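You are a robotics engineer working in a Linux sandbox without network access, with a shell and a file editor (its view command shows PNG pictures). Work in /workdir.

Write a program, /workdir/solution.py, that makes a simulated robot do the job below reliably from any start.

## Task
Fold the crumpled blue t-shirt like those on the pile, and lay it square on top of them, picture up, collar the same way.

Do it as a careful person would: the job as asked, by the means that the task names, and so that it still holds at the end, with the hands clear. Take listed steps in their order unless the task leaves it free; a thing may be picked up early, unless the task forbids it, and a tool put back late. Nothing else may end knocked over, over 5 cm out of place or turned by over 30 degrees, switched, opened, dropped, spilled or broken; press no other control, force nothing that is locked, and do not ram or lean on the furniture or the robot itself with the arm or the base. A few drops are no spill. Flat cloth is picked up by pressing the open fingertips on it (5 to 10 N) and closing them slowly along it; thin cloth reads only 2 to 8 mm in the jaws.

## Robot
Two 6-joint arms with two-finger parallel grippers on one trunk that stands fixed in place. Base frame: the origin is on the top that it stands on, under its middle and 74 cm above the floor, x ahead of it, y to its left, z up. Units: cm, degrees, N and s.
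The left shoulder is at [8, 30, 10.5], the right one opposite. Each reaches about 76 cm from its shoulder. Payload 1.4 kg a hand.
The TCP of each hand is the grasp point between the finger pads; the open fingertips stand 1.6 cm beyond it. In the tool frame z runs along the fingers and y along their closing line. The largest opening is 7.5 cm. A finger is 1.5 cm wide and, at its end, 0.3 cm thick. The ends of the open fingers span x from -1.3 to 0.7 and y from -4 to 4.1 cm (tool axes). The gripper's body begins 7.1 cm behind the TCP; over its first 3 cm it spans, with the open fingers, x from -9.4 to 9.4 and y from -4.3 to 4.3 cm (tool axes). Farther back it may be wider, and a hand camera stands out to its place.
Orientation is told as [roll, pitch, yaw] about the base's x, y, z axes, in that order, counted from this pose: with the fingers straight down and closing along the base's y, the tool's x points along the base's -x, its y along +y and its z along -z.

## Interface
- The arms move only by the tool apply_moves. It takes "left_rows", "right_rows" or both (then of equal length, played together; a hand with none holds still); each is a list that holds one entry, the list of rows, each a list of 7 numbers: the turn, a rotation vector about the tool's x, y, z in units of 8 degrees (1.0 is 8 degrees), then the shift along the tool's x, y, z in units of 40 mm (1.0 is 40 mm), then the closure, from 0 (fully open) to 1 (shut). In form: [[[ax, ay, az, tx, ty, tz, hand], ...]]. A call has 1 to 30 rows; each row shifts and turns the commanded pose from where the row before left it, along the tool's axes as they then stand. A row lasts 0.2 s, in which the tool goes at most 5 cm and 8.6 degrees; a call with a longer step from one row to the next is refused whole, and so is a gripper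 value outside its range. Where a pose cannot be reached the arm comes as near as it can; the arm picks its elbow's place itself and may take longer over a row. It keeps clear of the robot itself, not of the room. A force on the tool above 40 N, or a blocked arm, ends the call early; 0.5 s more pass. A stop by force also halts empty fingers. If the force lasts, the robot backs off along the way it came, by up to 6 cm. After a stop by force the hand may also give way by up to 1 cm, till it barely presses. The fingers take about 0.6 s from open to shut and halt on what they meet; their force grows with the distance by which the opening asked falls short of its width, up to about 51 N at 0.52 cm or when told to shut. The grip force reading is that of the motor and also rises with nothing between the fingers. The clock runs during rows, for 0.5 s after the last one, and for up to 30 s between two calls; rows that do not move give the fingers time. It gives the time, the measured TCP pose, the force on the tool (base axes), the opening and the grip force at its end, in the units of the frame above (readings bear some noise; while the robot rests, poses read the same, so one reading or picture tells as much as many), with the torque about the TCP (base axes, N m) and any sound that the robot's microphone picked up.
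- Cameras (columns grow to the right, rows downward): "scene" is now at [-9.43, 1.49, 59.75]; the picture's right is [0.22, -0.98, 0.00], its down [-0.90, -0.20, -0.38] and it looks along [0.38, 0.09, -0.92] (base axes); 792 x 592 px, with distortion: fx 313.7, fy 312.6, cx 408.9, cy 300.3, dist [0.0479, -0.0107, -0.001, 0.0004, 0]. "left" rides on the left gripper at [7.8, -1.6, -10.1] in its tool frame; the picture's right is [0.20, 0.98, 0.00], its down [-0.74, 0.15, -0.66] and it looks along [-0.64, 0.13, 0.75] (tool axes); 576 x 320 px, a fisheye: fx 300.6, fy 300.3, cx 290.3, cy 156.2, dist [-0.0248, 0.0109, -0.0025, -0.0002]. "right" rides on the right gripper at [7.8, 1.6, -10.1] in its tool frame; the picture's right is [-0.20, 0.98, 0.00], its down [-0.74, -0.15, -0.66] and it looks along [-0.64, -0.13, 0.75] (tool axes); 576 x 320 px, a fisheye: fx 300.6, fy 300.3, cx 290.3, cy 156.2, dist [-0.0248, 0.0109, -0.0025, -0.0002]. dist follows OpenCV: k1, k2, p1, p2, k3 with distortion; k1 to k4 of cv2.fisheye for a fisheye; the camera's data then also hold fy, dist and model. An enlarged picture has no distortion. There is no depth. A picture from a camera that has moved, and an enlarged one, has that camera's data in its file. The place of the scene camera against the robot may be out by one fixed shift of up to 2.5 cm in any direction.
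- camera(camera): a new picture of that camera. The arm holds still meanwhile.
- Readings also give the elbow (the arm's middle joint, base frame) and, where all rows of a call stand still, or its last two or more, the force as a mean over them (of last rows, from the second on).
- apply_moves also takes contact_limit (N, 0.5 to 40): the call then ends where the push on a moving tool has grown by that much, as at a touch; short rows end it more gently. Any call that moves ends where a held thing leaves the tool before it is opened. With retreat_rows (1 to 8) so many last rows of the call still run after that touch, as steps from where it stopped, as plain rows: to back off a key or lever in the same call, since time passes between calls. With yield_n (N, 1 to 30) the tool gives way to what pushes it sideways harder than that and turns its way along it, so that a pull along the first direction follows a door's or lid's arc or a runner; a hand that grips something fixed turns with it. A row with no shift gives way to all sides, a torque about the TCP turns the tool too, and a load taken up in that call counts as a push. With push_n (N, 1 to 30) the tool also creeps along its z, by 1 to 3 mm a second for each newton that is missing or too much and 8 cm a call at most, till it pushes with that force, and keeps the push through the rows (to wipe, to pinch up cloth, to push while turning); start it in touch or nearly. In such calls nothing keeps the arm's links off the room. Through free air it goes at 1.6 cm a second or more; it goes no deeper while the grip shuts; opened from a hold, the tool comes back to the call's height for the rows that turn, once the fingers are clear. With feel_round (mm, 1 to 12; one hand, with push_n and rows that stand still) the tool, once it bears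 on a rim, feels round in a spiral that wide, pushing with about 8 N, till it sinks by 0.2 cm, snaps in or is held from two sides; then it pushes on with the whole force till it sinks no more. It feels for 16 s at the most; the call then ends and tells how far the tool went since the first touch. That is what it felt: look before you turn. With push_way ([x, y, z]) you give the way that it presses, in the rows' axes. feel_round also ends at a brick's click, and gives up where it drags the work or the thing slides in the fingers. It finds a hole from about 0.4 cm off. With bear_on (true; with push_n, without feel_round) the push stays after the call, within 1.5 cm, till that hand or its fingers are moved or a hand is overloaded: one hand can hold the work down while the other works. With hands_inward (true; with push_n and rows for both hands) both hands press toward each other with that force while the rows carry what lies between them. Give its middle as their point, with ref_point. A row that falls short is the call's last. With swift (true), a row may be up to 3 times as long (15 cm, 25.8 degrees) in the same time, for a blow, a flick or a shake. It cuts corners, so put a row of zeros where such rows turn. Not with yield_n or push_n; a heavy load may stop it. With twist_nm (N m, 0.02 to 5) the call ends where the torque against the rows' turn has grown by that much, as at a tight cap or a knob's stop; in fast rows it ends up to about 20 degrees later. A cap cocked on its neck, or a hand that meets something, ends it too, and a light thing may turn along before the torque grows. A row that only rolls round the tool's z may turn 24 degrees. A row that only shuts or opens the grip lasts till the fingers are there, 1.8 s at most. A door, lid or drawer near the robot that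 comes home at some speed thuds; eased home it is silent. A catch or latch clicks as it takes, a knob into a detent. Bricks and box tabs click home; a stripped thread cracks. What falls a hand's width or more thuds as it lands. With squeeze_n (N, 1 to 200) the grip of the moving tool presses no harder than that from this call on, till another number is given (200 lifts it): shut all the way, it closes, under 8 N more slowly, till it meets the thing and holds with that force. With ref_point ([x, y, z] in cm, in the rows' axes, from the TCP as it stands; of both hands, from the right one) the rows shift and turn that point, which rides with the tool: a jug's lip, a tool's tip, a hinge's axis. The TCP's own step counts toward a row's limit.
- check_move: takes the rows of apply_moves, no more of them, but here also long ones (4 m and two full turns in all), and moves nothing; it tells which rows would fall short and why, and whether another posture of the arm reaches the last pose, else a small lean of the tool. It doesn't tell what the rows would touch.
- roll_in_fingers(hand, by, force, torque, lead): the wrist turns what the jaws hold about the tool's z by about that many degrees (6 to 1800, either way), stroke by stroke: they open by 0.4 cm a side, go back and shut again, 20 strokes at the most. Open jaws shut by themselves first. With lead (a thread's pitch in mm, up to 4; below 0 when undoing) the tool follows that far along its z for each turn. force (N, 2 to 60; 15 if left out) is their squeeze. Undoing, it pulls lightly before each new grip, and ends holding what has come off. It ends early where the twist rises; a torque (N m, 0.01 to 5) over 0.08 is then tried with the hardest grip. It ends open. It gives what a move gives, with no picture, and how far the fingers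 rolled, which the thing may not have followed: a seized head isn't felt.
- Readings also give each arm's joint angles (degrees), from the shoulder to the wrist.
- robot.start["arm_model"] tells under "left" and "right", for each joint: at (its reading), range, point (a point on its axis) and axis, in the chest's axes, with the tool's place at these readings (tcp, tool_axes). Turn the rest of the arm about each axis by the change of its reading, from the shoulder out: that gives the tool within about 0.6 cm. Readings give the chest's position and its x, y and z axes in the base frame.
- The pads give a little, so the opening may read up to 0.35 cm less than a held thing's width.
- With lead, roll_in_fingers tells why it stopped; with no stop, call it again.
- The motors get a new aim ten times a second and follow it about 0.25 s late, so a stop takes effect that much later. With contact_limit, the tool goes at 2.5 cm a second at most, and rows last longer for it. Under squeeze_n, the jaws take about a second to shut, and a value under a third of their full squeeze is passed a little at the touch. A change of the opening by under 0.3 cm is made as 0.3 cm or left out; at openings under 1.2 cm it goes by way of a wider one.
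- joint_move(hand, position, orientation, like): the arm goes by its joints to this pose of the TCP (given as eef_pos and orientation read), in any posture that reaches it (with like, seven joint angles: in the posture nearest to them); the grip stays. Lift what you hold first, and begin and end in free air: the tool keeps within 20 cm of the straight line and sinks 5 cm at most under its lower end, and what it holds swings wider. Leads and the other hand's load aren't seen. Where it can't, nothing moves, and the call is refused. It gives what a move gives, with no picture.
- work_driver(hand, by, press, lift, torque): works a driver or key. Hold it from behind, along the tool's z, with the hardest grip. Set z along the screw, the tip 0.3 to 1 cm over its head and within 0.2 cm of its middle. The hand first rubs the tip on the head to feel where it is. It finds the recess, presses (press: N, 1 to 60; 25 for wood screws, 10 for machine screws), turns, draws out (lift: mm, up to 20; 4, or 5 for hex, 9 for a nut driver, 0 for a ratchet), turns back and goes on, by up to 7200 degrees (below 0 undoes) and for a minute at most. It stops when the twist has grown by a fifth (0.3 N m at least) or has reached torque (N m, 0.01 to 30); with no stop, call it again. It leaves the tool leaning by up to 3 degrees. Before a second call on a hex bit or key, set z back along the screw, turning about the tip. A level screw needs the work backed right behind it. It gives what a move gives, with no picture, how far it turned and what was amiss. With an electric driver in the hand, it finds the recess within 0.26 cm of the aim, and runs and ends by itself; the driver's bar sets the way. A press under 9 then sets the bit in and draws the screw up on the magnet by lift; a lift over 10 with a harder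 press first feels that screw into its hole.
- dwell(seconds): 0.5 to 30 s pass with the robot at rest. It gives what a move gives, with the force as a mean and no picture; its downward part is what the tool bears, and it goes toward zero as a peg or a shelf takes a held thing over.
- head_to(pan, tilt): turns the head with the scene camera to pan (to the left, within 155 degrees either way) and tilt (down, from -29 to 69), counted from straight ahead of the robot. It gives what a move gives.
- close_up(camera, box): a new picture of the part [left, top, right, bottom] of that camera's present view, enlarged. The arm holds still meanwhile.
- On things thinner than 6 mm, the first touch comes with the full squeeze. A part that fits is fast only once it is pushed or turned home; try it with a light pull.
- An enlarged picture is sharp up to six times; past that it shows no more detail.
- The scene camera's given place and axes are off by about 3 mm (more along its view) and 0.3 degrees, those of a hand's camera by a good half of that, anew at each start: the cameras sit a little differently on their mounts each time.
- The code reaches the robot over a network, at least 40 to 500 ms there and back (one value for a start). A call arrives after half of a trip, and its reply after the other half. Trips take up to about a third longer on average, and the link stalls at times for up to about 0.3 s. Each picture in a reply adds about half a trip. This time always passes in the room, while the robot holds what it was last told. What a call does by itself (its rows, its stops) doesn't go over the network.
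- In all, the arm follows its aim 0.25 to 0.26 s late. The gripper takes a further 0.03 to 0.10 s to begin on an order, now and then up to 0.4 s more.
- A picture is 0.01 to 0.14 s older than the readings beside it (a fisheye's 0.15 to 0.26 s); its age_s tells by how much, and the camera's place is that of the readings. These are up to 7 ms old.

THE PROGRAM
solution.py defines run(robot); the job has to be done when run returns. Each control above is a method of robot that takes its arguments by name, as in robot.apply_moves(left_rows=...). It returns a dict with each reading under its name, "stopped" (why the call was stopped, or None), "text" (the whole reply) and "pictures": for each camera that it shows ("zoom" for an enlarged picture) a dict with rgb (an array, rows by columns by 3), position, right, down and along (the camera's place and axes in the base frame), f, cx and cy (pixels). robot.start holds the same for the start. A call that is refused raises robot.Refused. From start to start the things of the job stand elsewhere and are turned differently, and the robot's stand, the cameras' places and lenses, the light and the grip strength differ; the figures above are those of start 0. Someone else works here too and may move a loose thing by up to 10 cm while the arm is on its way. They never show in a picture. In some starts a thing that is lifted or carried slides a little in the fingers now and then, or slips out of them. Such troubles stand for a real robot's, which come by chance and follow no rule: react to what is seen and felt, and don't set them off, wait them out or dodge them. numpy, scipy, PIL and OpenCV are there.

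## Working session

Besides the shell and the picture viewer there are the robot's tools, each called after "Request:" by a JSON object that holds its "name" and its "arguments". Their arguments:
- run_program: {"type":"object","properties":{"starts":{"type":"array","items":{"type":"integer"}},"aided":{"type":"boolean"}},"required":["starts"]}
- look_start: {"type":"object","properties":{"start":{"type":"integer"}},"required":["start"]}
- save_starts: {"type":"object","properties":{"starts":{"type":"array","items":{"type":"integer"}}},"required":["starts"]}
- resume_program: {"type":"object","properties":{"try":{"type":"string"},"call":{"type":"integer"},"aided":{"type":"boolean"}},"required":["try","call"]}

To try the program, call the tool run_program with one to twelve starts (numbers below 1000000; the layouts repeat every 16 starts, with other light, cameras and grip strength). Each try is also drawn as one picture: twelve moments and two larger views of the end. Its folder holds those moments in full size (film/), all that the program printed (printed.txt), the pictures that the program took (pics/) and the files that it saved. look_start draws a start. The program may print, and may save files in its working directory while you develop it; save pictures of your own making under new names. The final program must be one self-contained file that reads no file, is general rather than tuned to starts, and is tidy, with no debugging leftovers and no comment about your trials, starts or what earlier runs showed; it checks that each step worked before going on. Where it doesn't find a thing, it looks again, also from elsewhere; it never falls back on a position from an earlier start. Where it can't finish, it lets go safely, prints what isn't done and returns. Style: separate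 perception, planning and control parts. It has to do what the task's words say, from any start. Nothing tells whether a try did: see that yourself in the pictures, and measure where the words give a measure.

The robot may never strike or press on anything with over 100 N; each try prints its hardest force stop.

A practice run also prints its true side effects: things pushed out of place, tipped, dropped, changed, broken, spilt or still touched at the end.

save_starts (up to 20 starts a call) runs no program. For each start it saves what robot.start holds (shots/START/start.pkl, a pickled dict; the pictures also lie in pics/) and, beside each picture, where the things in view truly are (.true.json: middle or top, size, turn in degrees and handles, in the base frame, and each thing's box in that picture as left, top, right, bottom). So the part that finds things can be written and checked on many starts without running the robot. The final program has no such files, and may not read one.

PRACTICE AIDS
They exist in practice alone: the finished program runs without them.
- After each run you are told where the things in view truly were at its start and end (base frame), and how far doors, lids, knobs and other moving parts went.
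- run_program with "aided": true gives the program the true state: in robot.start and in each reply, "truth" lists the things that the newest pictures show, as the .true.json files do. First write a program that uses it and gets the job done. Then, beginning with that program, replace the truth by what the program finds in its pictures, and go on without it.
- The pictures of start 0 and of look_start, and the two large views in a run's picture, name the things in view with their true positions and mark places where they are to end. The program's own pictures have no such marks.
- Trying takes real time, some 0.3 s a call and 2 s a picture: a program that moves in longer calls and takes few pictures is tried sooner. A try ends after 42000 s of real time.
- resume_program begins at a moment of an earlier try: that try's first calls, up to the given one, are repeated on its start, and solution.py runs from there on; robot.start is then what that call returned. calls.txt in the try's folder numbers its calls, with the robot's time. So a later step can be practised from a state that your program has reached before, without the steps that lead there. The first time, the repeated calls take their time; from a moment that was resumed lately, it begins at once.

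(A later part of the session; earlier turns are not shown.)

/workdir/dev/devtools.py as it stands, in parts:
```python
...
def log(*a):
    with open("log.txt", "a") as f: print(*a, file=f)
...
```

View /workdir/pics/t1.png

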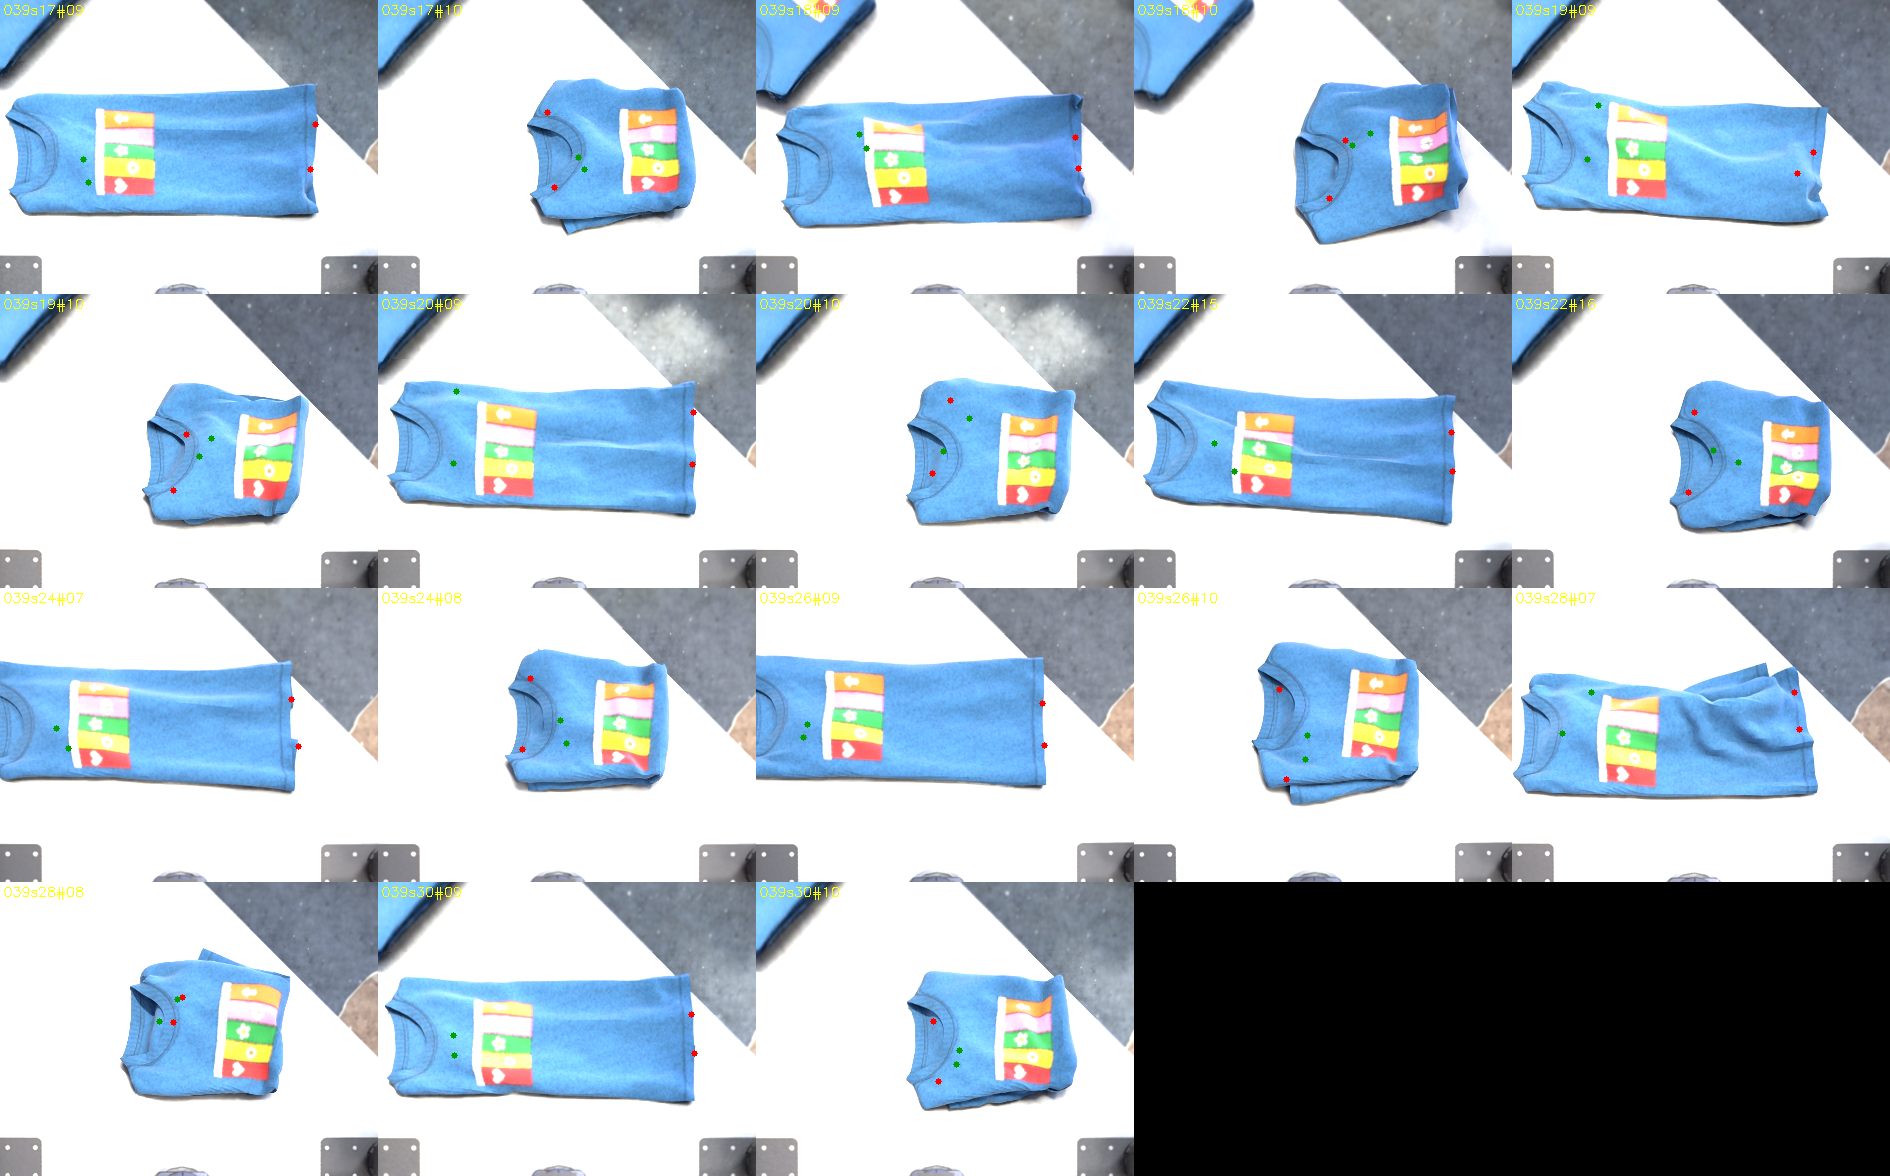

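View /workdir/pics/t.png

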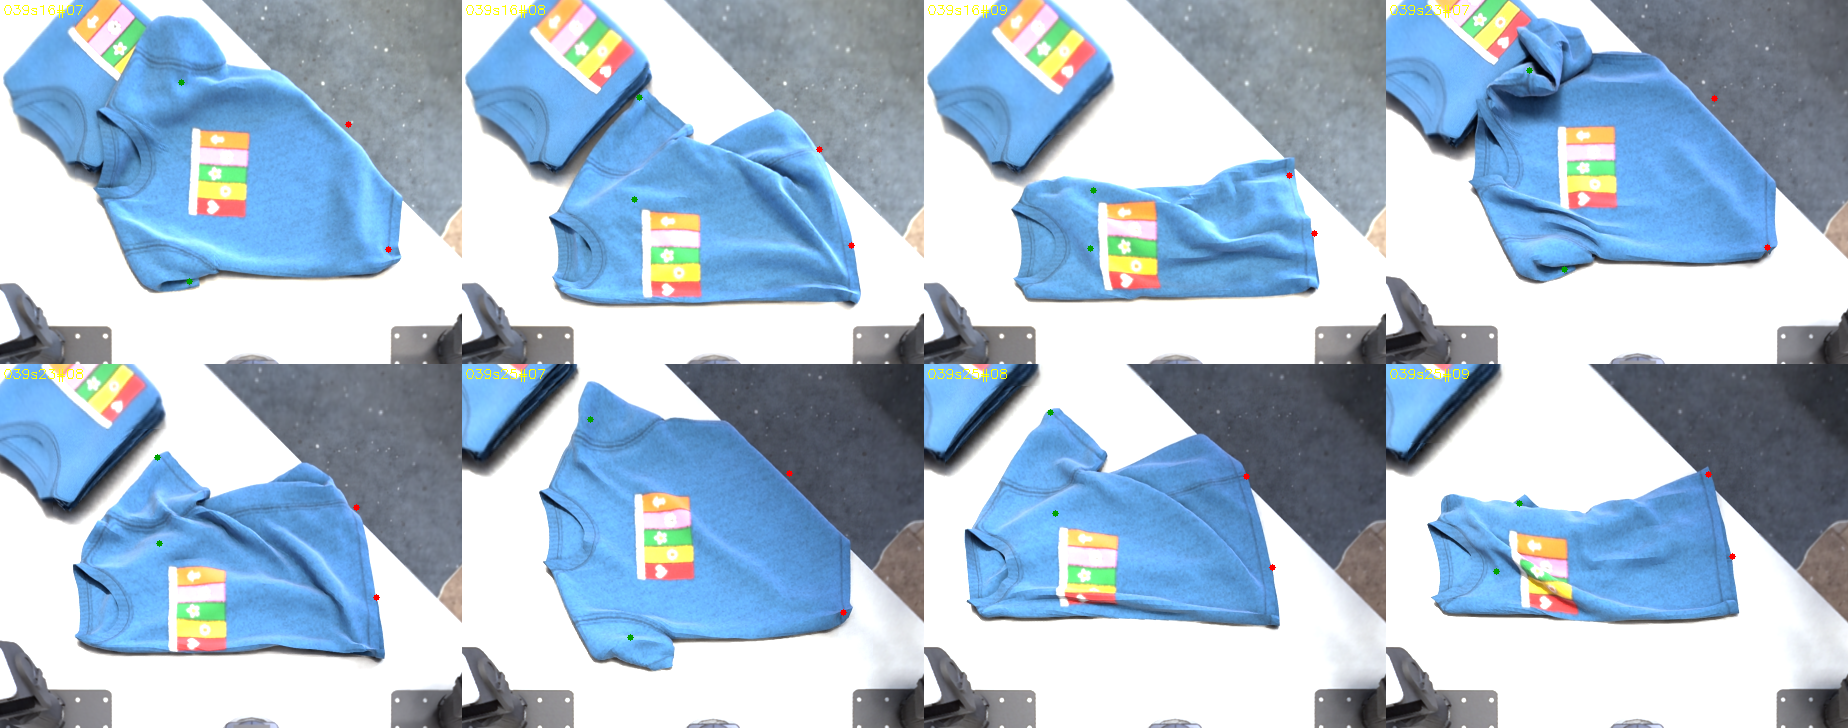

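```bash
cd /workdir; python3 dev/zoom.py 6 6 4 -26 52 28 039_start16:7,8 039_start17:7,8 039_start18:7,8 039_start19:7,8 039_start20:7,8 039_start22:13,14 039_start23:7,8 039_start24:5,6 039_start25:7,8 039_start26:7,8 039_start28:5,6 039_start30:7,8; cat runs/039_start25/log.txt | sed -n '/== 7 tuck/,/== 9/p' | cut -c1-260
```

```text
== 7 tuck {'right': (array([ 25.6, -17.1]), array([79.9,  0. ,  0. ])), 'left': (array([25.6, 21. ]), array([-107.1,    0. ,    0. ]))} t 125.7
[press_and_close>move] t=131.8 w=2479 | l [25.6 20.9  2.8] e[-0.  -0.2  0.2] a[-107    0    0] F0.4 w4.03 | r [ 25.7 -16.9   3.1] e[0.1 0.1 0.5] a[80  0  0] F2.2 w4.08 
      H[[20.4,-18.5,0.8],[40.3,-10.9,-11.7]] S[[48.0,17.6,0.8],[16.9,11.8,0.1]] N[32.1,23.6,0.2] open 0.82 top 3.5
[pinch>press_and_close] t=134.8 w=2504 | l [26.7 20.7  0.2] e[ 1.  -0.4  0.9] a[-107    0    0] F6.5 w0.38 | r [ 25.8 -17.2   0.1] e[ 0.3 -0.   0.9] a[80  0  0] F6.3 w0.22 
      H[[21.5,-19.3,0.3],[39.9,-12.0,-10.9]] S[[48.0,17.6,0.9],[16.9,11.8,0.1]] N[31.7,23.6,0.2] open 0.79 top 3.5
[tuck>move] t=140.1 w=2558 | l [49.3 24.  33. ] e[-0.1 -0.4 -0. ] a[-113   -8   36] F-0.8 w0.37 | r [ 47.2 -13.2  33.1] e[-0.3  0.4  0.1] a[ 81  10 -42] F-3.3 w0.21 
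      H[[46.7,-15.0,24.0],[47.3,-10.3,11.7]] S[[53.1,18.6,3.4],[44.6,17.8,14.6]] N[51.4,24.7,28.5] open 0.23 top 33.7
[tuck>move] t=146.5 w=2619 | l [20.  25.9  1. ] e[ 0.5 -0.5 -0.2] a[-98 -18   8] F1.1 w0.37 | r [ 17.6 -12.1   1.3] e[0.1 0.4 0.1] a[ 77   0 -20] F0.7 w0.21 
      H[[26.7,-13.9,0.2],[39.7,-10.2,0.5]] S[[49.0,17.9,0.8],[34.5,17.1,0.1]] N[25.5,28.7,2.1] open 0.68 top 3.7
[let_go>release] t=147.9 w=2630 | l [18.3 26.3  1.5] e[ 0.3 -0.2 -0.1] a[-98 -18   8] F-0.3 w3.49 | r [ 16.  -12.4   1.6] e[ 0.1 -0.   0. ] a[ 77   0 -20] F0.2 w3.46 
      H[[26.8,-13.9,0.2],[39.8,-10.2,0.6]] S[[49.0,17.9,0.8],[34.5,17.1,0.1]] N[25.9,29.5,1.0] open 0.68 top 3.0
   audit trouble 1.0 at row 0 of 20
[park>move] t=153.2 w=2639 | l [24.7 34.6 19.9] e[-0.3 -0.1 -0.6] a[14 21  0] F-2.7 w3.89 | r [ 25.5 -30.2  20.2] e[ 0.  -0.2 -0.3] a[ 0 20  0] F0.2 w4.05 
      H[[26.8,-13.9,0.2],[39.8,-10.2,0.6]] S[[49.0,17.9,0.8],[34.5,17.1,0.1]] N[25.9,29.5,1.0] open 0.68 top 3.0
== 8 tuck {'right': (array([37.2, -9.4]), array([108.6,   0. ,   0. ])), 'left': (array([35. , 26.6]), array([-86.4,   0. ,   0. ]))} t 153.2
[press_and_close>move] t=158.9 w=2644 | l [35.3 26.5  2.8] e[ 0.4 -0.1  0.3] a[-86   0   0] F0.5 w3.89 | r [37.3 -9.2  3.1] e[0.1 0.2 0.7] a[109   0   0] F-0.1 w4.05 
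      H[[26.8,-13.9,0.2],[39.8,-10.2,0.6]] S[[49.0,17.9,0.8],[34.5,17.1,0.1]] N[25.9,29.5,1.0] open 0.68 top 3.0
[pinch>press_and_close] t=161.9 w=2670 | l [35.1 26.8  0.1] e[0.3 0.1 0.9] a[-86   0   0] F7.2 w0.26 | r [38.  -9.1  0.3] e[0.8 0.4 1.2] a[109   0   0] F5.0 w0.3 
      H[[28.2,-13.7,0.2],[38.7,-10.6,0.2]] S[[48.4,19.6,0.7],[34.5,17.1,0.1]] N[27.4,29.0,1.5] open 0.67 top 2.9
[tuck>move] t=165.6 w=2712 | l [21.3 25.5 15.3] e[ 0.3 -0.2 -0.2] a[-85   7   8] F0.5 w0.26 | r [23.5 -9.8 15.6] e[0.2 0.4 0.1] a[108   3  -1] F0.9 w0.3 
      H[[23.6,-13.4,5.2],[24.4,-11.4,15.3]] S[[23.6,20.0,1.7],[34.7,16.8,0.1]] N[19.7,27.7,7.4] open 0.31 top 16.7
[tuck>move] t=169.2 w=2748 | l [35.7 26.8  1.3] e[-0.3 -0.2  0.1] a[-86   0 -10] F-0.7 w0.26 | r [38.3 -9.5  1.5] e[0.  0.2 0.3] a[109   0  10] F-0.1 w0.3 
      H[[28.4,-13.5,0.2],[39.0,-10.7,1.5]] S[[26.3,20.1,0.5],[36.0,16.8,0.1]] N[27.8,28.4,0.6] open 0.48 top 4.2
[let_go>release] t=170.8 w=2764 | l [35.8 26.9  1.5] e[-0.2 -0.2 -0.1] a[-86   0 -10] F-0.6 w3.46 | r [38.2 -9.7  1.8] e[0.  0.  0.2] a[109   0  10] F-1.3 w3.5 
      H[[28.4,-13.6,0.2],[39.7,-10.2,1.1]] S[[26.3,20.1,0.5],[36.0,16.8,0.1]] N[27.5,28.5,0.2] open 0.49 top 4.1
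[park>move] t=175.8 w=2782 | l [25.2 34.6 20.3] e[ 0.2 -0.1 -0.2] a[14 20  0] F1.2 w4.0 | r [ 26.  -29.8  20.8] e[0.5 0.2 0.3] a[ 0 20  0] F2.9 w4.11 
      H[[28.4,-13.6,0.2],[40.1,-10.1,0.3]] S[[26.3,20.1,0.5],[36.0,16.8,0.1]] N[27.5,28.5,0.2] open 0.49 top 4.1
   strip [ -7.1  10.2 -26.7  16.1   3.8]
== 9 loose {'right': (array([ 22.1, -12.2]), array([52.2,  0. ,  0. ]))} t 175.8
```

View /workdir/pics/t.png

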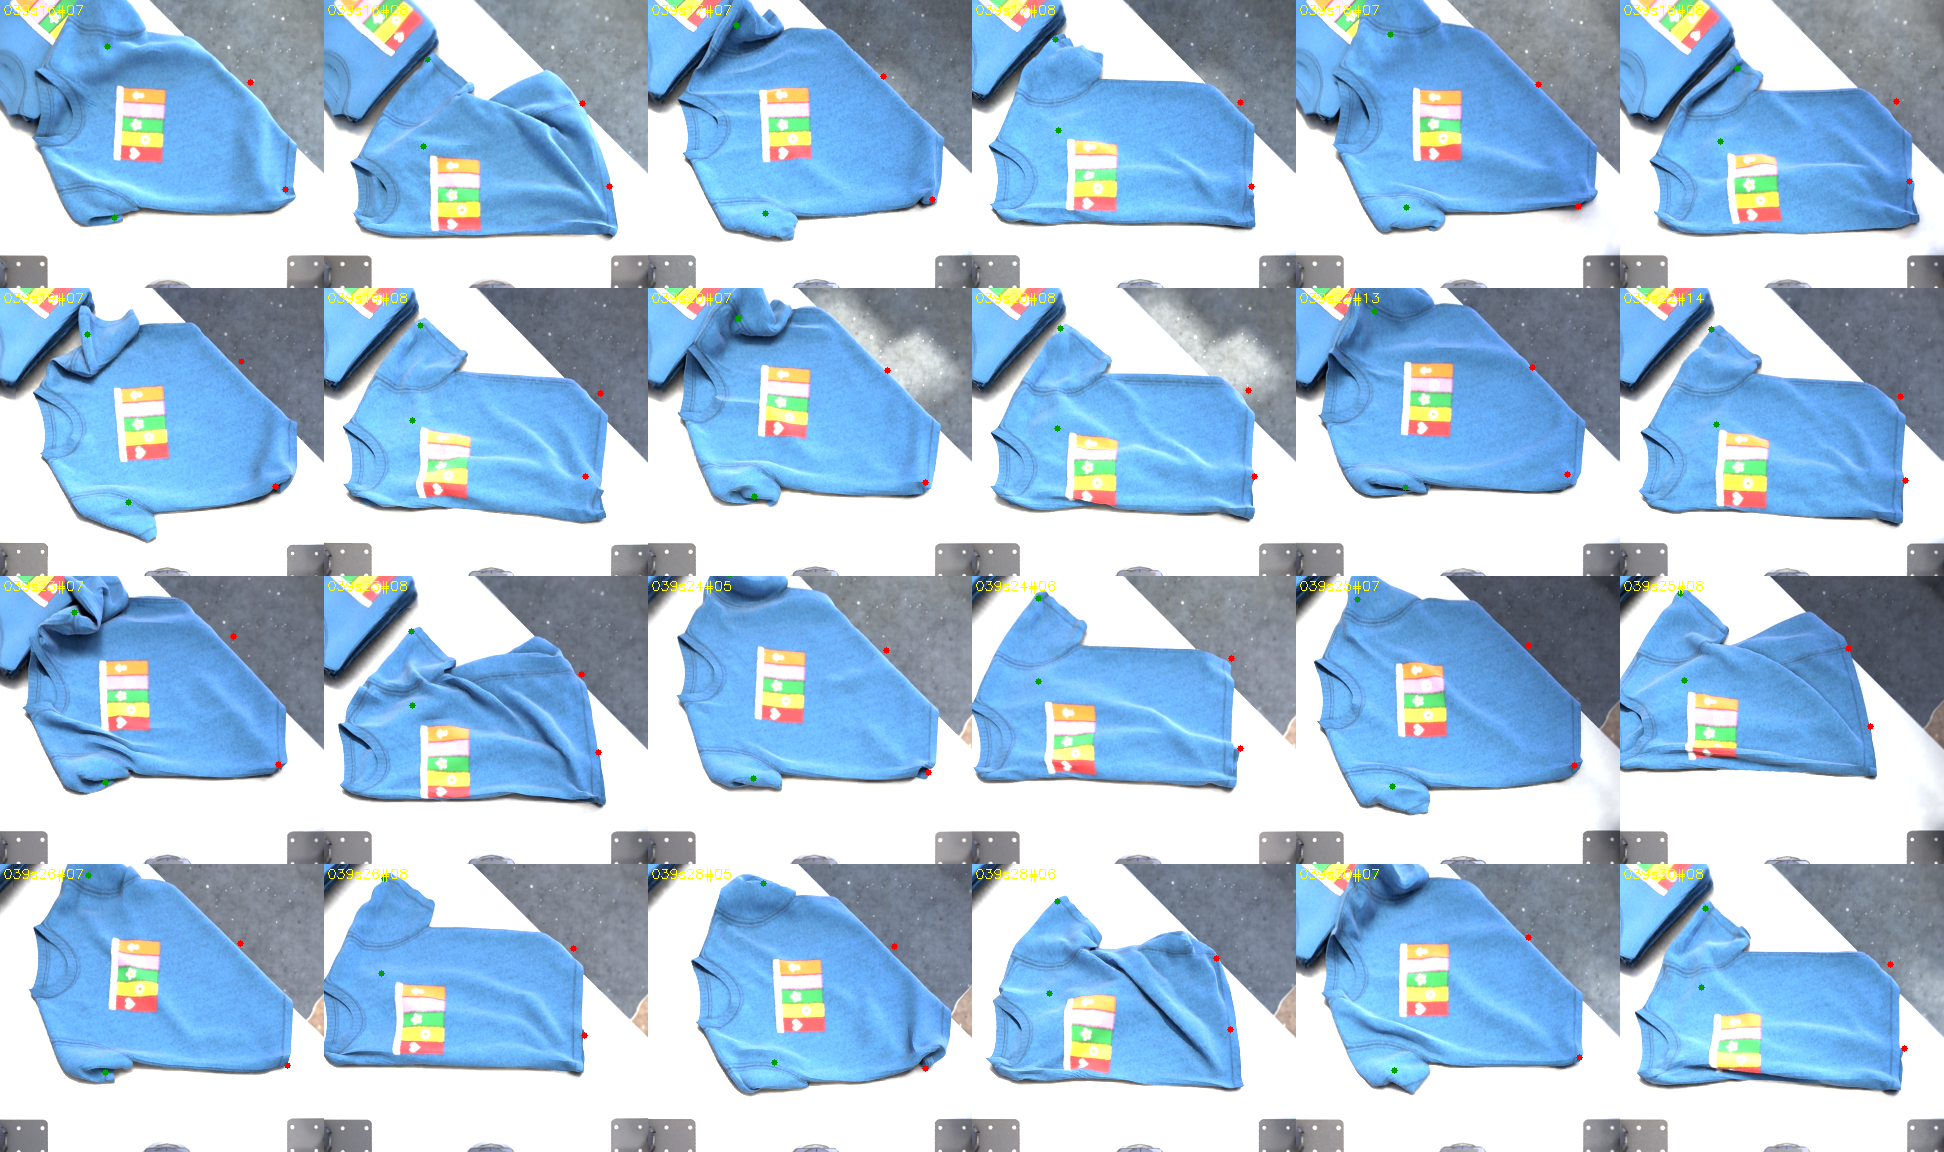

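```bash
cd /workdir; for r in $(ls -d runs/03[789]_* | sort -V); do python3 - $r <<'E'
import sys,re
r=sys.argv[1]
L=open(r+'/log.txt').read().split('\n')
out=[];lab=None;k=None
for l in L:
    m=re.match(r'== (\d+) (\w+)',l)
    if m: k,lab=m.groups(); continue
    if lab in('tuck','strip') and l.startswith('[pinch>press_and_close]'):
        w=re.findall(r' w([\d.]+) ',l); F=re.findall(r' F(-?[\d.]+) ',l)
        out.append(f"{k}{lab[0]} L{w[0]} R{w[1]} F{F[0]},{F[1]}")
print(r[5:],' | '.join(out))
E
done
```

```text
037_start5 1s L0.57 R0.57 F5.7,7.2
038_start5 1s L0.55 R0.55 F6.1,7.9
039_start16 7t L0.29 R0.23 F8.4,8.9 | 8t L0.29 R0.32 F6.7,8.6
039_start17 7t L0.32 R0.32 F10.2,10.0 | 8t L0.34 R0.3 F9.2,7.1 | 9s L0.49 R0.65 F7.6,9.5
039_start18 7t L0.43 R0.24 F5.9,6.5 | 8t L0.29 R0.22 F8.5,7.5 | 9s L0.52 R0.39 F4.8,6.3
039_start19 7t L0.31 R0.28 F8.8,9.0 | 8t L0.31 R0.22 F7.0,6.1 | 9s L0.53 R0.62 F6.1,7.7
039_start20 7t L0.3 R0.39 F8.6,8.9 | 8t L0.32 R0.32 F10.0,6.7 | 9s L0.85 R0.55 F5.8,7.3
039_start22 13t L0.31 R0.31 F8.0,8.5 | 14t L0.37 R0.34 F9.6,8.6 | 15s L0.54 R0.44 F6.0,8.0
039_start23 7t L0.31 R0.2 F6.5,8.0
039_start24 5t L0.31 R0.31 F7.3,7.6 | 6t L0.31 R0.27 F7.9,6.5 | 7s L0.59 R0.82 F6.2,7.7 | 13t L0.31 R0.27 F5.7,9.4
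039_start25 7t L0.38 R0.22 F6.5,6.3 | 8t L0.26 R0.3 F7.2,5.0 | 15t L0.29 R0.32 F9.1,6.2
039_start26 7t L0.29 R0.33 F8.8,9.7 | 8t L0.18 R0.27 F6.6,8.5 | 9s L0.57 R0.57 F6.3,10.9
039_start28 5t L0.32 R0.23 F10.5,11.0 | 6t L0.32 R0.21 F8.2,5.9 | 7s L0.0 R0.38 F7.4,7.6 | 7s L0.16 R0.33 F7.8,8.5
039_start30 7t L0.32 R0.32 F7.3,9.0 | 8t L0.38 R0.29 F8.7,9.2 | 9s L0.54 R0.48 F4.6,11.2
```

```bash
cd /workdir; sed -n '/== 8 packet/,/== 9/p' runs/039_start24/log.txt | cut -c1-330 | head -20; echo; sed -n '/== 8 packet/,$p' runs/039_start28/log.txt | cut -c1-230 | grep -v "^      H" | head -50; echo;  sed -n '/== 9 strip/,$p' runs/039_start26/log.txt | cut -c1-900 | head -50
```

```text
== 8 packet {'left': (array([32.4,  0.8]), array([-93.5,  15. , -22. ])), 'right': (array([21.4,  1.5]), array([ 86.5,   0. , -45. ]))} t 160.7
[clamp>move] t=166.5 w=2612 | l [35.3  1.   3.7] e[0.2 0.4 0.5] a[-93  17 -20] F0.0 w6.44 | r [17.2  1.7  4.4] e[-0.1 -0.   0.5] a[ 85  -1 -44] F-0.2 w4.88 
      H[[22.8,5.3,0.5],[33.0,4.1,0.8]] S[[27.0,-0.2,1.7],[23.7,-1.0,2.1]] N[26.1,6.1,0.2] open 0.26 top 3.9
[stack>clamp] t=169.9 w=2650 STOP stopped in row 14 (right hand): the force on the tool passed its limit at 47 N (the readings are from after the stop); the commanded pose is now the measured one | l [32.9  0.8  1.5] e[0.5 0.  2.2] a[-94  15 -22] F1.6 w0.82 | r [21.   2.1  1.8] e[-0.4  0.6  2.4] a[ 86   0 -45] F2.5 w3.59 
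      H[[23.1,5.3,0.5],[32.8,4.0,0.6]] S[[27.2,-0.2,1.6],[23.9,-1.0,2.1]] N[26.6,6.6,0.3] open 0.25 top 3.9
   TEXT ['stops so far: 1, the hardest at 47 N', 'stopped in row 14 (right hand): the force on the tool passed its limit at 47 N (the readings are from after the stop); the commanded pose is now the measured one'] [40.4, 43.1, 0.0, 68.4, 75.1, 64.4, -51.5] [85.9, 26.8, 0.0, 104.4, 45.6, 133.6, -2.7]
SETBACK stopped in row 14 (right hand): the force on the tool passed its limit at 47 N (the readings are from after the stop); the commanded pose is now the measured one
[let_go>release] t=176.1 w=2754 | l [32.9  0.8  1.5] e[ 0. -0. -0.] a[-94  16 -21] F2.3 w0.82 | r [21.   1.9  1.8] e[-0.  -0.1 -0.3] a[ 87   2 -44] F-1.2 w3.47 
      H[[23.1,5.3,0.6],[32.8,4.0,0.6]] S[[27.1,-0.2,1.6],[23.9,-1.0,2.1]] N[26.6,6.6,0.2] open 0.25 top 3.9
   TEXT ['stops so far: 1, the hardest at 47 N'] [40.4, 43.2, 0.0, 68.4, 75.1, 64.4, -51.5] [86.0, 26.8, 0.0, 104.4, 46.1, 133.6, -2.7]
   CHECK right hand would fall short: row 6, 7, 8, 9, 10, 11, 12, 13, 14, 15, 16 (row 6: the arm would meet the other arm; short by 0.7 cm and 2.0 degrees; another posture of the arm reaches the last pose)
   CHECK right hand would fall short: row 6, 7, 8, 9, 10, 11, 12, 13, 14, 15, 16 (row 6: the arm would meet the other arm; short by 0.7 cm and 2.0 degrees; another posture of the arm reaches the last pose)
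[park>move] t=180.9 w=2828 | l [32.9  0.8  1.5] e[ 0. -0. -0.] a[-94  16 -21] F1.9 w0.82 | r [ 25.7 -30.   20.2] e[ 0.1  0.  -0.3] a[ 0 20  0] F-2.2 w3.78 
      H[[23.1,5.4,0.4],[32.8,4.0,0.6]] S[[27.1,-0.1,1.6],[23.9,-1.0,2.1]] N[26.5,6.5,0.2] open 0.26 top 3.8
   TEXT ['stops so far: 1, the hardest at 47 N'] [40.4, 43.2, 0.0, 68.4, 75.1, 64.4, -51.5] [0.4, -21.1, 0.0, 99.8, 82.0, 90.3, 0.1]
[recover>let_go] t=181.9 w=2843 | l [32.9  0.8  1.5] e[ 0. -0. -0.] a[-94  16 -21] F1.6 w0.82 | r [ 25.7 -30.   20.2] e[ 0.1  0.  -0.3] a[ 0 20  0] F-1.6 w3.78 
      H[[23.1,5.4,0.4],[32.8,4.0,0.6]] S[[27.1,-0.1,1.6],[23.9,-1.0,2.1]] N[26.5,6.5,0.2] open 0.26 top 3.8
   TEXT ['stops so far: 1, the hardest at 47 N'] [40.4, 43.2, 0.0, 68.4, 75.1, 64.4, -51.5] [0.4, -21.1, 0.0, 99.8, 82.0, 90.3, 0.1]
[draw_out>move] t=187.7 w=2922 | l [ 18.8 -15.3  50.4] e[-0.2  0.2 -1.1] a[-64  86 -11] F-2.6 w0.78 | r [ 25.7 -30.   20.2] e[ 0.2  0.  -0.3] a[ 0 20  0] F-0.9 w3.78 
      H[[13.9,-14.3,26.1],[16.3,-16.0,47.2]] S[[17.3,-18.9,41.7],[16.1,-22.6,22.7]] N[17.1,-14.8,43.5] open 0.12 top 53.3

== 8 packet {'left': (array([30.8,  1.6]), array([-94.8,  15. , -22. ])), 'right': (array([19.8,  2.5]), array([ 85.2,   0. , -45. ]))} t 189.4
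[clamp>move] t=195.6 w=3190 | l [33.8  1.6  3.7] e[0.2 0.3 0.4] a[-94  16 -21] F0.4 w6.39 | r [15.6  2.8  4.5] e[-0.2 -0.   0.7] a[ 82  -3 -40] F1.5 w4.92 
[stack>clamp] t=199.8 w=3249 | l [32.1  1.3  0.8] e[ 1.3 -0.3  1.5] a[-95  15 -22] F8.3 w0.34 | r [19.8  3.1  1.1] e[0.  0.6 1.7] a[ 85   0 -45] F6.0 w0.34 
   audit trouble 0.9 at row 0 of 11
[unclamp>move] t=204.5 w=3333 | l [35.2  1.   1.3] e[-0.7 -0.2  0.3] a[-95  16 -22] F1.3 w3.01 | r [16.2  2.7  2.3] e[ 0.7 -0.2  0.7] a[ 81   0 -44] F1.3 w3.4 
[park>move] t=209.7 w=3367 | l [25.1 34.6 20. ] e[ 0.2 -0.1 -0.5] a[14 20  0] F-0.7 w4.0 | r [ 25.1 -30.1  20.2] e[-0.4 -0.1 -0.3] a[ 0 20  0] F-2.1 w4.0 
   packet [-9.8 -5.3] [ 8.9 17.1] 1.316617604471407 80.09195764041439
== 9 packet {'left': (array([31.2,  0.9]), array([-99.9,  15. , -22. ])), 'right': (array([21.3,  2.6]), array([ 80.1,   0. , -45. ]))} t 209.7
[clamp>move] t=216.2 w=3374 | l [34.1  0.6  3.7] e[0.2 0.2 0.4] a[-99  16 -20] F1.1 w6.55 | r [17.   3.3  4.1] e[-0.3 -0.   0.3] a[ 80   0 -45] F0.5 w4.9 
[stack>clamp] t=219.8 w=3409 STOP stopped in row 14 (right hand): the force on the tool passed its limit at 55 N (the readings are from after the stop); the commanded pose is now the measured one | l [33.6  0.6  0.9] e[ 2.4 -0.4  
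   TEXT ['stops so far: 1, the hardest at 55 N', 'stopped in row 14 (right hand): the force on the tool passed its limit at 55 N (the readings are from after the stop); the commanded pose is now the measured one'] [41.7, 42.8, 0.0
SETBACK stopped in row 14 (right hand): the force on the tool passed its limit at 55 N (the readings are from after the stop); the commanded pose is now the measured one
[let_go>release] t=222.0 w=3440 | l [33.5  0.6  0.9] e[-0. -0.  0.] a[-100   17  -17] F1.5 w0.75 | r [20.   3.6  2.2] e[-0.1  0.2 -0.3] a[ 81   2 -43] F-2.2 w3.46 
   TEXT ['stops so far: 1, the hardest at 55 N'] [41.7, 42.8, 0.0, 69.3, 73.2, 67.3, -56.9] [86.8, 32.8, 0.0, 93.3, 56.6, 132.8, 6.2]
   CHECK right hand would fall short: row 5, 6, 7, 8, 9, 10, 11, 12, 13, 14, 15 (row 5: the arm would meet the other arm; short by 1.6 cm and 4.0 degrees; another posture of the arm reaches the last pose)
   CHECK right hand would fall short: row 5, 6, 7, 8, 9, 10, 11, 12, 13, 14, 15 (row 5: the arm would meet the other arm; short by 1.6 cm and 4.0 degrees; another posture of the arm reaches the last pose)
   CHECK right hand would fall short: row 7, 8, 9, 10, 11, 12, 13, 14, 15, 16 (row 7: the arm would meet the other arm; short by 2.7 cm and 7.0 degrees; another posture of the arm reaches the last pose)
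[park>move] t=225.5 w=3506 | l [33.5  0.6  0.9] e[-0. -0.  0.] a[-100   17  -17] F0.9 w0.75 | r [21.5 -4.8 12.1] e[-0.4  3.1 -1.1] a[ 53   8 -29] F0.5 w4.06 
   TEXT ['right hand out of reach, approached as far as the arm can: row 7 (row 7: the arm would meet the other arm; short by 2.7 cm and 7.0 degrees)', 'stops so far: 1, the hardest at 55 N'] [41.7, 42.8, 0.0, 69.2, 73.2, 67.3, -5
SETBACK a pose was out of reach
[let_go>release] t=227.2 w=3533 | l [33.5  0.6  1. ] e[-0.1  0.  -0.3] a[-100   17  -17] F-0.1 w3.54 | r [21.4 -5.  12.2] e[-0.1 -0.2 -0.3] a[ 60   8 -34] F0.6 w4.06 
   TEXT ['stops so far: 1, the hardest at 55 N'] [41.7, 42.8, 0.0, 69.0, 73.6, 67.2, -57.0] [77.0, 13.3, 0.0, 93.0, 76.6, 124.6, 15.8]
   CHECK left hand would fall short: row 1 (row 1: the arm would meet the other arm; short by 1.1 cm and 0.0 degrees; another posture of the arm reaches the last pose)
[park>move] t=233.2 w=3572 | l [25.  34.4 20.2] e[ 0.1 -0.3 -0.3] a[14 20  0] F-1.9 w3.84 | r [ 25.2 -30.3  20.1] e[-0.3 -0.3 -0.4] a[ 0 20  0] F-0.7 w4.06 
   TEXT ['stops so far: 1, the hardest at 55 N'] [-12.9, -22.0, 0.0, 100.4, 81.7, 90.2, 0.2] [-0.4, -22.1, 0.0, 100.6, 82.2, 90.6, 0.2]
[recover>let_go] t=234.3 w=3573 | l [25.  34.6 20.3] e[ 0.1 -0.1 -0.2] a[14 20  0] F-1.7 w3.84 | r [ 25.2 -30.3  20.1] e[-0.3 -0.3 -0.4] a[ 0 20  0] F-1.1 w4.06 
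   TEXT ['stops so far: 1, the hardest at 55 N'] [-13.6, -21.9, 0.0, 100.1, 81.8, 90.2, 0.3] [-0.4, -22.1, 0.0, 100.5, 82.2, 90.6, 0.3]
[recover>let_go] t=235.3 w=3574 | l [25.  34.6 20.3] e[ 0.1 -0.1 -0.2] a[14 20  0] F-1.2 w3.84 | r [ 25.3 -30.2  20.3] e[-0.2 -0.2 -0.2] a[ 0 20  0] F-1.9 w4.06 
   TEXT ['stops so far: 1, the hardest at 55 N'] [-13.6, -21.9, 0.0, 100.1, 81.8, 90.2, 0.3] [-0.2, -22.0, 0.0, 100.1, 82.2, 90.4, 0.2]
   packet [-9.8 -5.4] [ 8.6 17.3] 1.3848033801820936 80.86257779724681
== 10 packet {'left': (array([31. ,  1.2]), array([-99.1,  15. , -22. ])), 'right': (array([21.1,  2.7]), array([ 80.9,   0. , -45. ]))} t 235.3
[clamp>move] t=241.8 w=3580 | l [33.8  1.1  3.8] e[0.1 0.3 0.5] a[-99  16 -20] F-1.6 w6.54 | r [17.   3.5  4.3] e[-0.1  0.2  0.4] a[ 81   0 -45] F0.4 w4.96 
   TEXT ['stops so far: 1, the hardest at 55 N'] [40.3, 45.6, 0.0, 58.9, 84.0, 65.7, -56.6] [91.2, 34.6, 0.0, 86.6, 68.4, 133.5, 15.2]
[stack>clamp] t=246.1 w=3634 | l [32.4  0.7  0.8] e[ 1.4 -0.4  1.4] a[-99  15 -22] F8.2 w0.34 | r [21.3  3.2  1. ] e[0.2 0.5 1.6] a[ 81   0 -45] F5.3 w0.38 
   TEXT ['stops so far: 1, the hardest at 55 N'] [42.0, 42.1, 0.0, 71.3, 73.3, 66.0, -56.0] [85.9, 34.8, 0.0, 95.0, 53.4, 136.2, 5.8]
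   audit trouble 1.9 at row 0 of 12
[unclamp>move] t=250.9 w=3714 | l [35.6  0.2  1.3] e[-0.4 -0.1  0.4] a[-98  19 -22] F-0.7 w3.0 | r [17.5  3.2  2.3] e[ 0.7 -0.2  0.7] a[ 81   0 -45] F0.5 w3.34 
   TEXT ['stops so far: 1, the hardest at 55 N'] [38.2, 52.3, 0.0, 53.1, 84.0, 62.6, -58.5] [91.2, 36.0, 0.0, 90.2, 63.8, 135.4, 14.5]
[park>move] t=255.9 w=3739 | l [25.  34.6 20.2] e[ 0.1 -0.1 -0.3] a[14 20  0] F-1.1 w3.98 | r [ 25.5 -30.1  20.1] e[-0.  -0.1 -0.4] a[ 0 20  0] F-1.5 w3.96 
   TEXT ['stops so far: 1, the hardest at 55 N'] [-13.7, -21.7, 0.0, 100.2, 81.9, 89.8, -0.3] [0.1, -21.4, 0.0, 100.0, 82.1, 90.5, 0.3]
   packet [-10.   -5.4] [ 8.4 17.1] 0.7618988481122546 79.00013942253709
== 11 packet {'left': (array([30.6,  0.6]), array([-101.,   15.,  -22.])), 'right': (array([21.8,  2.3]), array([ 79.,   0., -45.]))} t 255.9
[clamp>move] t=262.3 w=3745 | l [33.2  0.3  3.9] e[-0.1  0.2  0.6] a[-101   17  -20] F-1.3 w6.38 | r [17.7  3.2  4.2] e[-0.1  0.1  0.4] a[ 79   0 -45] F0.6 w4.86 
   TEXT ['stops so far: 1, the hardest at 55 N'] [41.6, 44.6, 0.0, 60.1, 82.7, 65.6, -56.9] [89.9, 34.9, 0.0, 86.2, 69.0, 133.3, 15.9]
[stack>clamp] t=266.5 w=3802 | l [32.1  0.3  0.8] e[ 1.5 -0.3  1.5] a[-101   15  -22] F7.0 w0.4 | r [21.7  3.   1. ] e[-0.1  0.6  1.6] a[ 79   0 -45] F4.4 w0.38 
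   TEXT ['stops so far: 1, the hardest at 55 N'] [42.9, 42.4, 0.0, 70.7, 73.7, 66.3, -57.0] [85.0, 35.1, 0.0, 94.5, 54.2, 135.9, 6.7]
   audit trouble 2.3 at row 0 of 13
[stack>move] t=272.2 w=3887 | l [29.6 -7.1 20.3] e[-0.   0.2 -0.7] a[-97  28   3] F0.0 w0.39 | r [19.6 -5.3 20.4] e[-0.   0.1 -0.6] a[ 82   7 -46] F-1.1 w0.38 
   TEXT ['stops so far: 1, the hardest at 55 N'] [54.4, 30.4, 0.0, 44.7, 83.1, 73.4, -40.5] [88.6, 3.5, 0.0, 91.3, 82.8, 136.1, 2.9]
[stack>move] t=277.8 w=3932 | l [62.6 30.5 21.7] e[-0.3 -0.4  0. ] a[-45  34  27] F1.6 w0.38 | r [55.7 23.7 22.6] e[-0.1  0.1  0.8] a[138   3 -70] F0.0 w0.38 

== 9 strip {'right': (array([21. ,  6.7]), array([-1.2, 42. ,  0. ])), 'left': (array([33.2,  6.4]), array([ -1.2, -10. ,   0. ]))} t 175.3
[press_and_close>move] t=179.9 w=2958 | l [33.4  6.5  3. ] e[0.2 0.1 0.6] a[ -1 -10   0] F0.5 w6.85 | r [20.6  6.3  2.9] e[-0.1  0.2  0.6] a[-1 42  0] F0.2 w6.84 
      H[[23.4,-15.3,0.2],[29.5,-15.0,0.5]] S[[26.4,18.5,1.1],[24.4,19.2,0.8]] N[27.7,27.3,0.2] open 0.5 top 3.1
[pinch>press_and_close] t=182.8 w=3003 | l [33.   6.6  0.6] e[-0.1  0.3  1.5] a[ -1 -10   0] F6.3 w0.57 | r [21.5  6.7  1.7] e[0.8 0.8 2.7] a[-1 42  0] F10.9 w0.57 
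      H[[21.9,-11.8,0.2],[30.9,-12.4,0.6]] S[[26.6,17.1,1.1],[24.7,17.7,0.9]] N[28.7,25.0,0.2] open 0.43 top 3.5
[halve>move] t=185.9 w=3063 | l [33.1 16.1 16.7] e[-0.7  0.3 -0.7] a[ 20  -3 -15] F-1.7 w0.49 | r [20.8 15.9 17.7] e[ 0.  -0.2  0.2] a[16 43 14] F0.7 w0.56 
      H[[21.4,9.6,0.2],[30.3,9.3,0.2]] S[[26.4,16.6,2.9],[23.9,17.9,2.2]] N[29.3,23.7,0.2] open 0.21 top 19.3
[halve>move] t=190.7 w=3135 | l [ 32.8 -10.9   3.3] e[-0.4  0.4  0.7] a[ 3 -3 -7] F-0.7 w0.49 | r [ 20.2 -10.2   2.8] e[0.  0.8 0.2] a[-2 44  1] F0.9 w0.56 
      H[[18.6,4.2,0.6],[31.5,5.2,0.5]] S[[24.9,1.2,1.6],[21.5,1.3,1.9]] N[28.5,7.3,0.2] open 0.28 top 5.7
[halve>release] t=192.4 w=3166 | l [ 33.1 -11.1   3.4] e[-0.1  0.2  0.4] a[ 3 -3 -7] F0.8 w3.0 | r [ 20.  -10.8   2.8] e[-0.1  0.2 -0.2] a[-2 44  1] F-0.5 w2.96 
      H[[18.6,4.2,0.6],[31.5,5.2,0.4]] S[[24.9,1.2,1.6],[21.5,1.5,1.9]] N[28.5,7.4,0.2] open 0.28 top 4.7
[halve>move] t=194.4 w=3192 | l [ 33.2 -15.1   6.1] e[ 0.1  0.2 -0.4] a[  5   2 -16] F-1.8 w3.0 | r [ 20.1 -14.4   6.6] e[-0.   0.6  0.1] a[-2 44  1] F-0.3 w2.96 
      H[[18.6,4.2,0.5],[31.5,5.2,0.4]] S[[24.9,1.2,1.6],[21.5,1.5,1.9]] N[28.5,7.4,0.2] open 0.29 top 4.1
[park>move] t=199.2 w=3196 | l [25.  34.8 20.2] e[ 0.   0.1 -0.3] a[14 20  0] F-2.2 w4.0 | r [ 25.3 -30.   20.2] e[-0.2 -0.  -0.3] a[ 0 20  0] F-2.4 w3.96 
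      H[[18.6,4.2,0.5],[31.5,5.2,0.4]] S[[24.9,1.2,1.6],[21.5,1.5,1.9]] N[28.5,7.4,0.2] open 0.29 top 4.1
   packet [-10.8  -6.3] [ 9. 17.] 2.2880354148504676 87.75707414360414
== 10 packet {'left': (array([32.5,  1.2]), array([-92.2,  15. , -22. ])), 'right': (array([21.5,  1.7]), array([ 87.8,   0. , -45. ]))} t 199.2
[clamp>move] t=204.5 w=3205 | l [35.3  1.4  3.9] e[-0.   0.3  0.7] a[-92  16 -21] F0.0 w6.53 | r [17.5  2.   4.4] e[-0.   0.1  0.5] a[ 87  -1 -44] F0.7 w4.88 
      H[[18.6,4.2,0.5],[31.5,5.2,0.4]] S[[24.9,1.2,1.6],[21.5,1.5,1.9]] N[28.5,7.4,0.2] open 0.29 top 4.1
[stack>clamp] t=208.6 w=3283 | l [33.3  1.1  0.9] e[ 0.8 -0.1  1.6] a[-92  15 -22] F7.9 w0.66 | r [22.2  2.1  1.8] e[0.6 0.4 2.4] a[ 88   0 -45] F8.0 w0.87 
      H[[22.2,4.5,1.5],[32.3,5.3,0.3]] S[[26.2,1.1,1.0],[23.3,1.7,1.2]] N[29.9,7.4,0.2] open 0.24 top 4.1
[stack>move] t=213.0 w=3388 | l [32.2 -6.7 20.5] e[-0.6  0.1 -1.1] a[-90  28   5] F-2.1 w0.62 | r [20.7 -6.3 21.2] e[ 0.  -0.  -0.4] a[ 88   2 -45] F-1.4 w0.85 
      H[[20.4,-3.5,20.8],[32.1,-3.7,17.6]] S[[24.1,-6.6,19.2],[21.5,-6.3,20.5]] N[28.1,-1.2,17.4] open 0.18 top 24.4
[stack>move] t=218.3 w=3512 | l [62.5 30.6 21.7] e[-1.1 -0.9 -0.6] a[-41  38  27] F-1.9 w0.6 | r [54.6 22.8 22.9] e[-0.5  0.   0.7] a[137   1 -68] F-0.6 w0.85 
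      H[[51.4,24.1,20.5],[60.1,33.3,19.1]] S[[56.4,25.3,20.0],[54.2,23.2,20.6]] N[55.1,31.9,18.9] open 0.19 top 25.9
[stack>move] t=223.1 w=3633 | l [54.8 39.9  6.7] e[-1.  -1.3  0.4] a[-33  38 -19] F-0.3 w0.59 | r [47.8 32.1  8.7] e[1.1 0.5 3.7] a[119  40 -50] F1.6 w0.83 
      H[[44.8,31.4,7.9],[52.2,41.8,4.6]] S[[49.0,34.0,6.3],[47.7,31.3,7.0]] N[46.7,39.0,4.6] open 0.24 top 10.6
== 11 laid {} t 223.1
[unclamp>move] t=227.8 w=3744 | l [58.4 45.3  7.3] e[-0.2 -0.1 -0.5] a[-28  45 -14] F0.5 w3.04 | r [43.2 29.6  7.1] e[ 0.3  0.2 -0.2] a[119  40 -50] F-1.1 w3.38 
      H[[44.1,32.3,4.6],[52.5,42.1,4.3]] S[[49.2,34.3,5.9],[47.4,31.9,6.6]] N[46.6,40.4,4.3] open 0.28 top 8.4
[park>move] t=233.1 w=3774 | l [24.9 34.9 20.2] e[-0.1  0.1 -0.3] a[14 20  0] F-1.6 w3.82 | r [ 25.5 -29.9  20.2] e[ 0.   0.1 -0.3] a[ 0 20  0] F-0.4 w3.98 
      H[[44.1,32.3,4.6],[52.5,42.1,4.3]] S[[49.3,34.4,5.9],[47.5,32.0,6.8]] N[46.6,40.5,4.3] open 0.29 top 8.4
== 12 done {} t 233.1
RESULT corners [[9.672102787285926, 9.302106948586484], [-9.429611005004794, 8.715140001126583], [-6.661471589453038, -11.19434025768652], [9.98787495580666, -8.947284491611942]] top 8.4 {'name': 'blue t-shirt', 'centre': [54.5, 32.2, 5.6], 'corners': [[53.5, 45.7, 5.7], [40.6, 31.6, 4.9], [56.8, 19.7, 4.8], [66.8, 33.2, 5.5]], 'top_z': 8.4, 'own_corners': [[44.1, 32.3, 4.6], [52.5, 42.1, 4.3], [49.3, 34.4, 5.9], [47.5, 32.0, 6.8]], 'lies_open': 0.29, 'neck': [46.6, 40.5, 4.3]}
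[inspect>move] t=237.6 w=3779 | l [24.9 34.9 20.2] e[-0.   0.1 -0.3] a[14 20  0] F-1.5 w3.82 | r [43.3 15.7  9.5] e[ 0.3 -0.2  0.5] a[46 35  0] F-2.7 w7.49 
      H[[44.1,32.3,4.6],[52.5,42.1,4.3]] S[[49.3,34.4,5.9],[47.5,32.0,6.8]] N[46.6,40.5,4.3] open 0.29 top 8.4
[inspect>move] t=241.2 w=3783 | l [24.9 34.8 20.2] e[-0.   0.1 -0.3] a[14 20  0] F-1.0 w3.82 | r [64.4 12.9 13.1] e[-0.6  0.3  1.1] a[ 93  48 -49] F1.2 w7.49 
      H[[44.1,32.3,4.6],[52.5,42.1,4.3]] S[[49.3,34.4,5.9],[47.5,32.0,6.8]] N[46.6,40.5,4.3] open 0.29 top 8.4
[park>move] t=246.6 w=3786 | l [24.9 34.8 20.3] e[-0.   0.1 -0.2] a[14 20  0] F-0.5 w3.82 | r [ 25.6 -30.   20.6] e[0.1 0.  0.1] a[ 0 20  0] F0.8 w3.99 
      H[[44.1,32.3,4.6],[52.5,42.1,4.3]] S[[49.3,34.4,5.9],[47.5,32.0,6.8]] N[46.6,40.5,4.3] open 0.29 top 8.4
[inspect>move] t=249.3 w=3788 | l [38.2 44.1 10.1] e[-0.2 -0.   0.1] a[-39  25   0] F-1.0 w7.31 | r [ 25.6 -30.   20.6] e[0.1 0.  0.1] a[ 0 20  0] F2.0 w3.99 
      H[[44.1,32.3,4.6],[52.5,42.1,4.3]] S[[49.3,34.4,5.9],[47.5,32.0,6.8]] N[46.6,40.5,4.3] open 0.29 top 8.4
[park>move] t=253.1 w=3791 | l [24.9 34.9 20.2] e[-0.1  0.2 -0.3] a[14 20  0] F-0.8 w4.0 | r [ 25.6 -30.   20.6] e[ 0.1 -0.   0.1] a[ 0 20  0] F1.6 w3.99 
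      H[[44.1,32.3,4.6],[52.5,42.1,4.3]] S[[49.3,34.4,5.9],[47.5,32.0,6.8]] N[46.6,40.5,4.3] open 0.29 top 8.4
```

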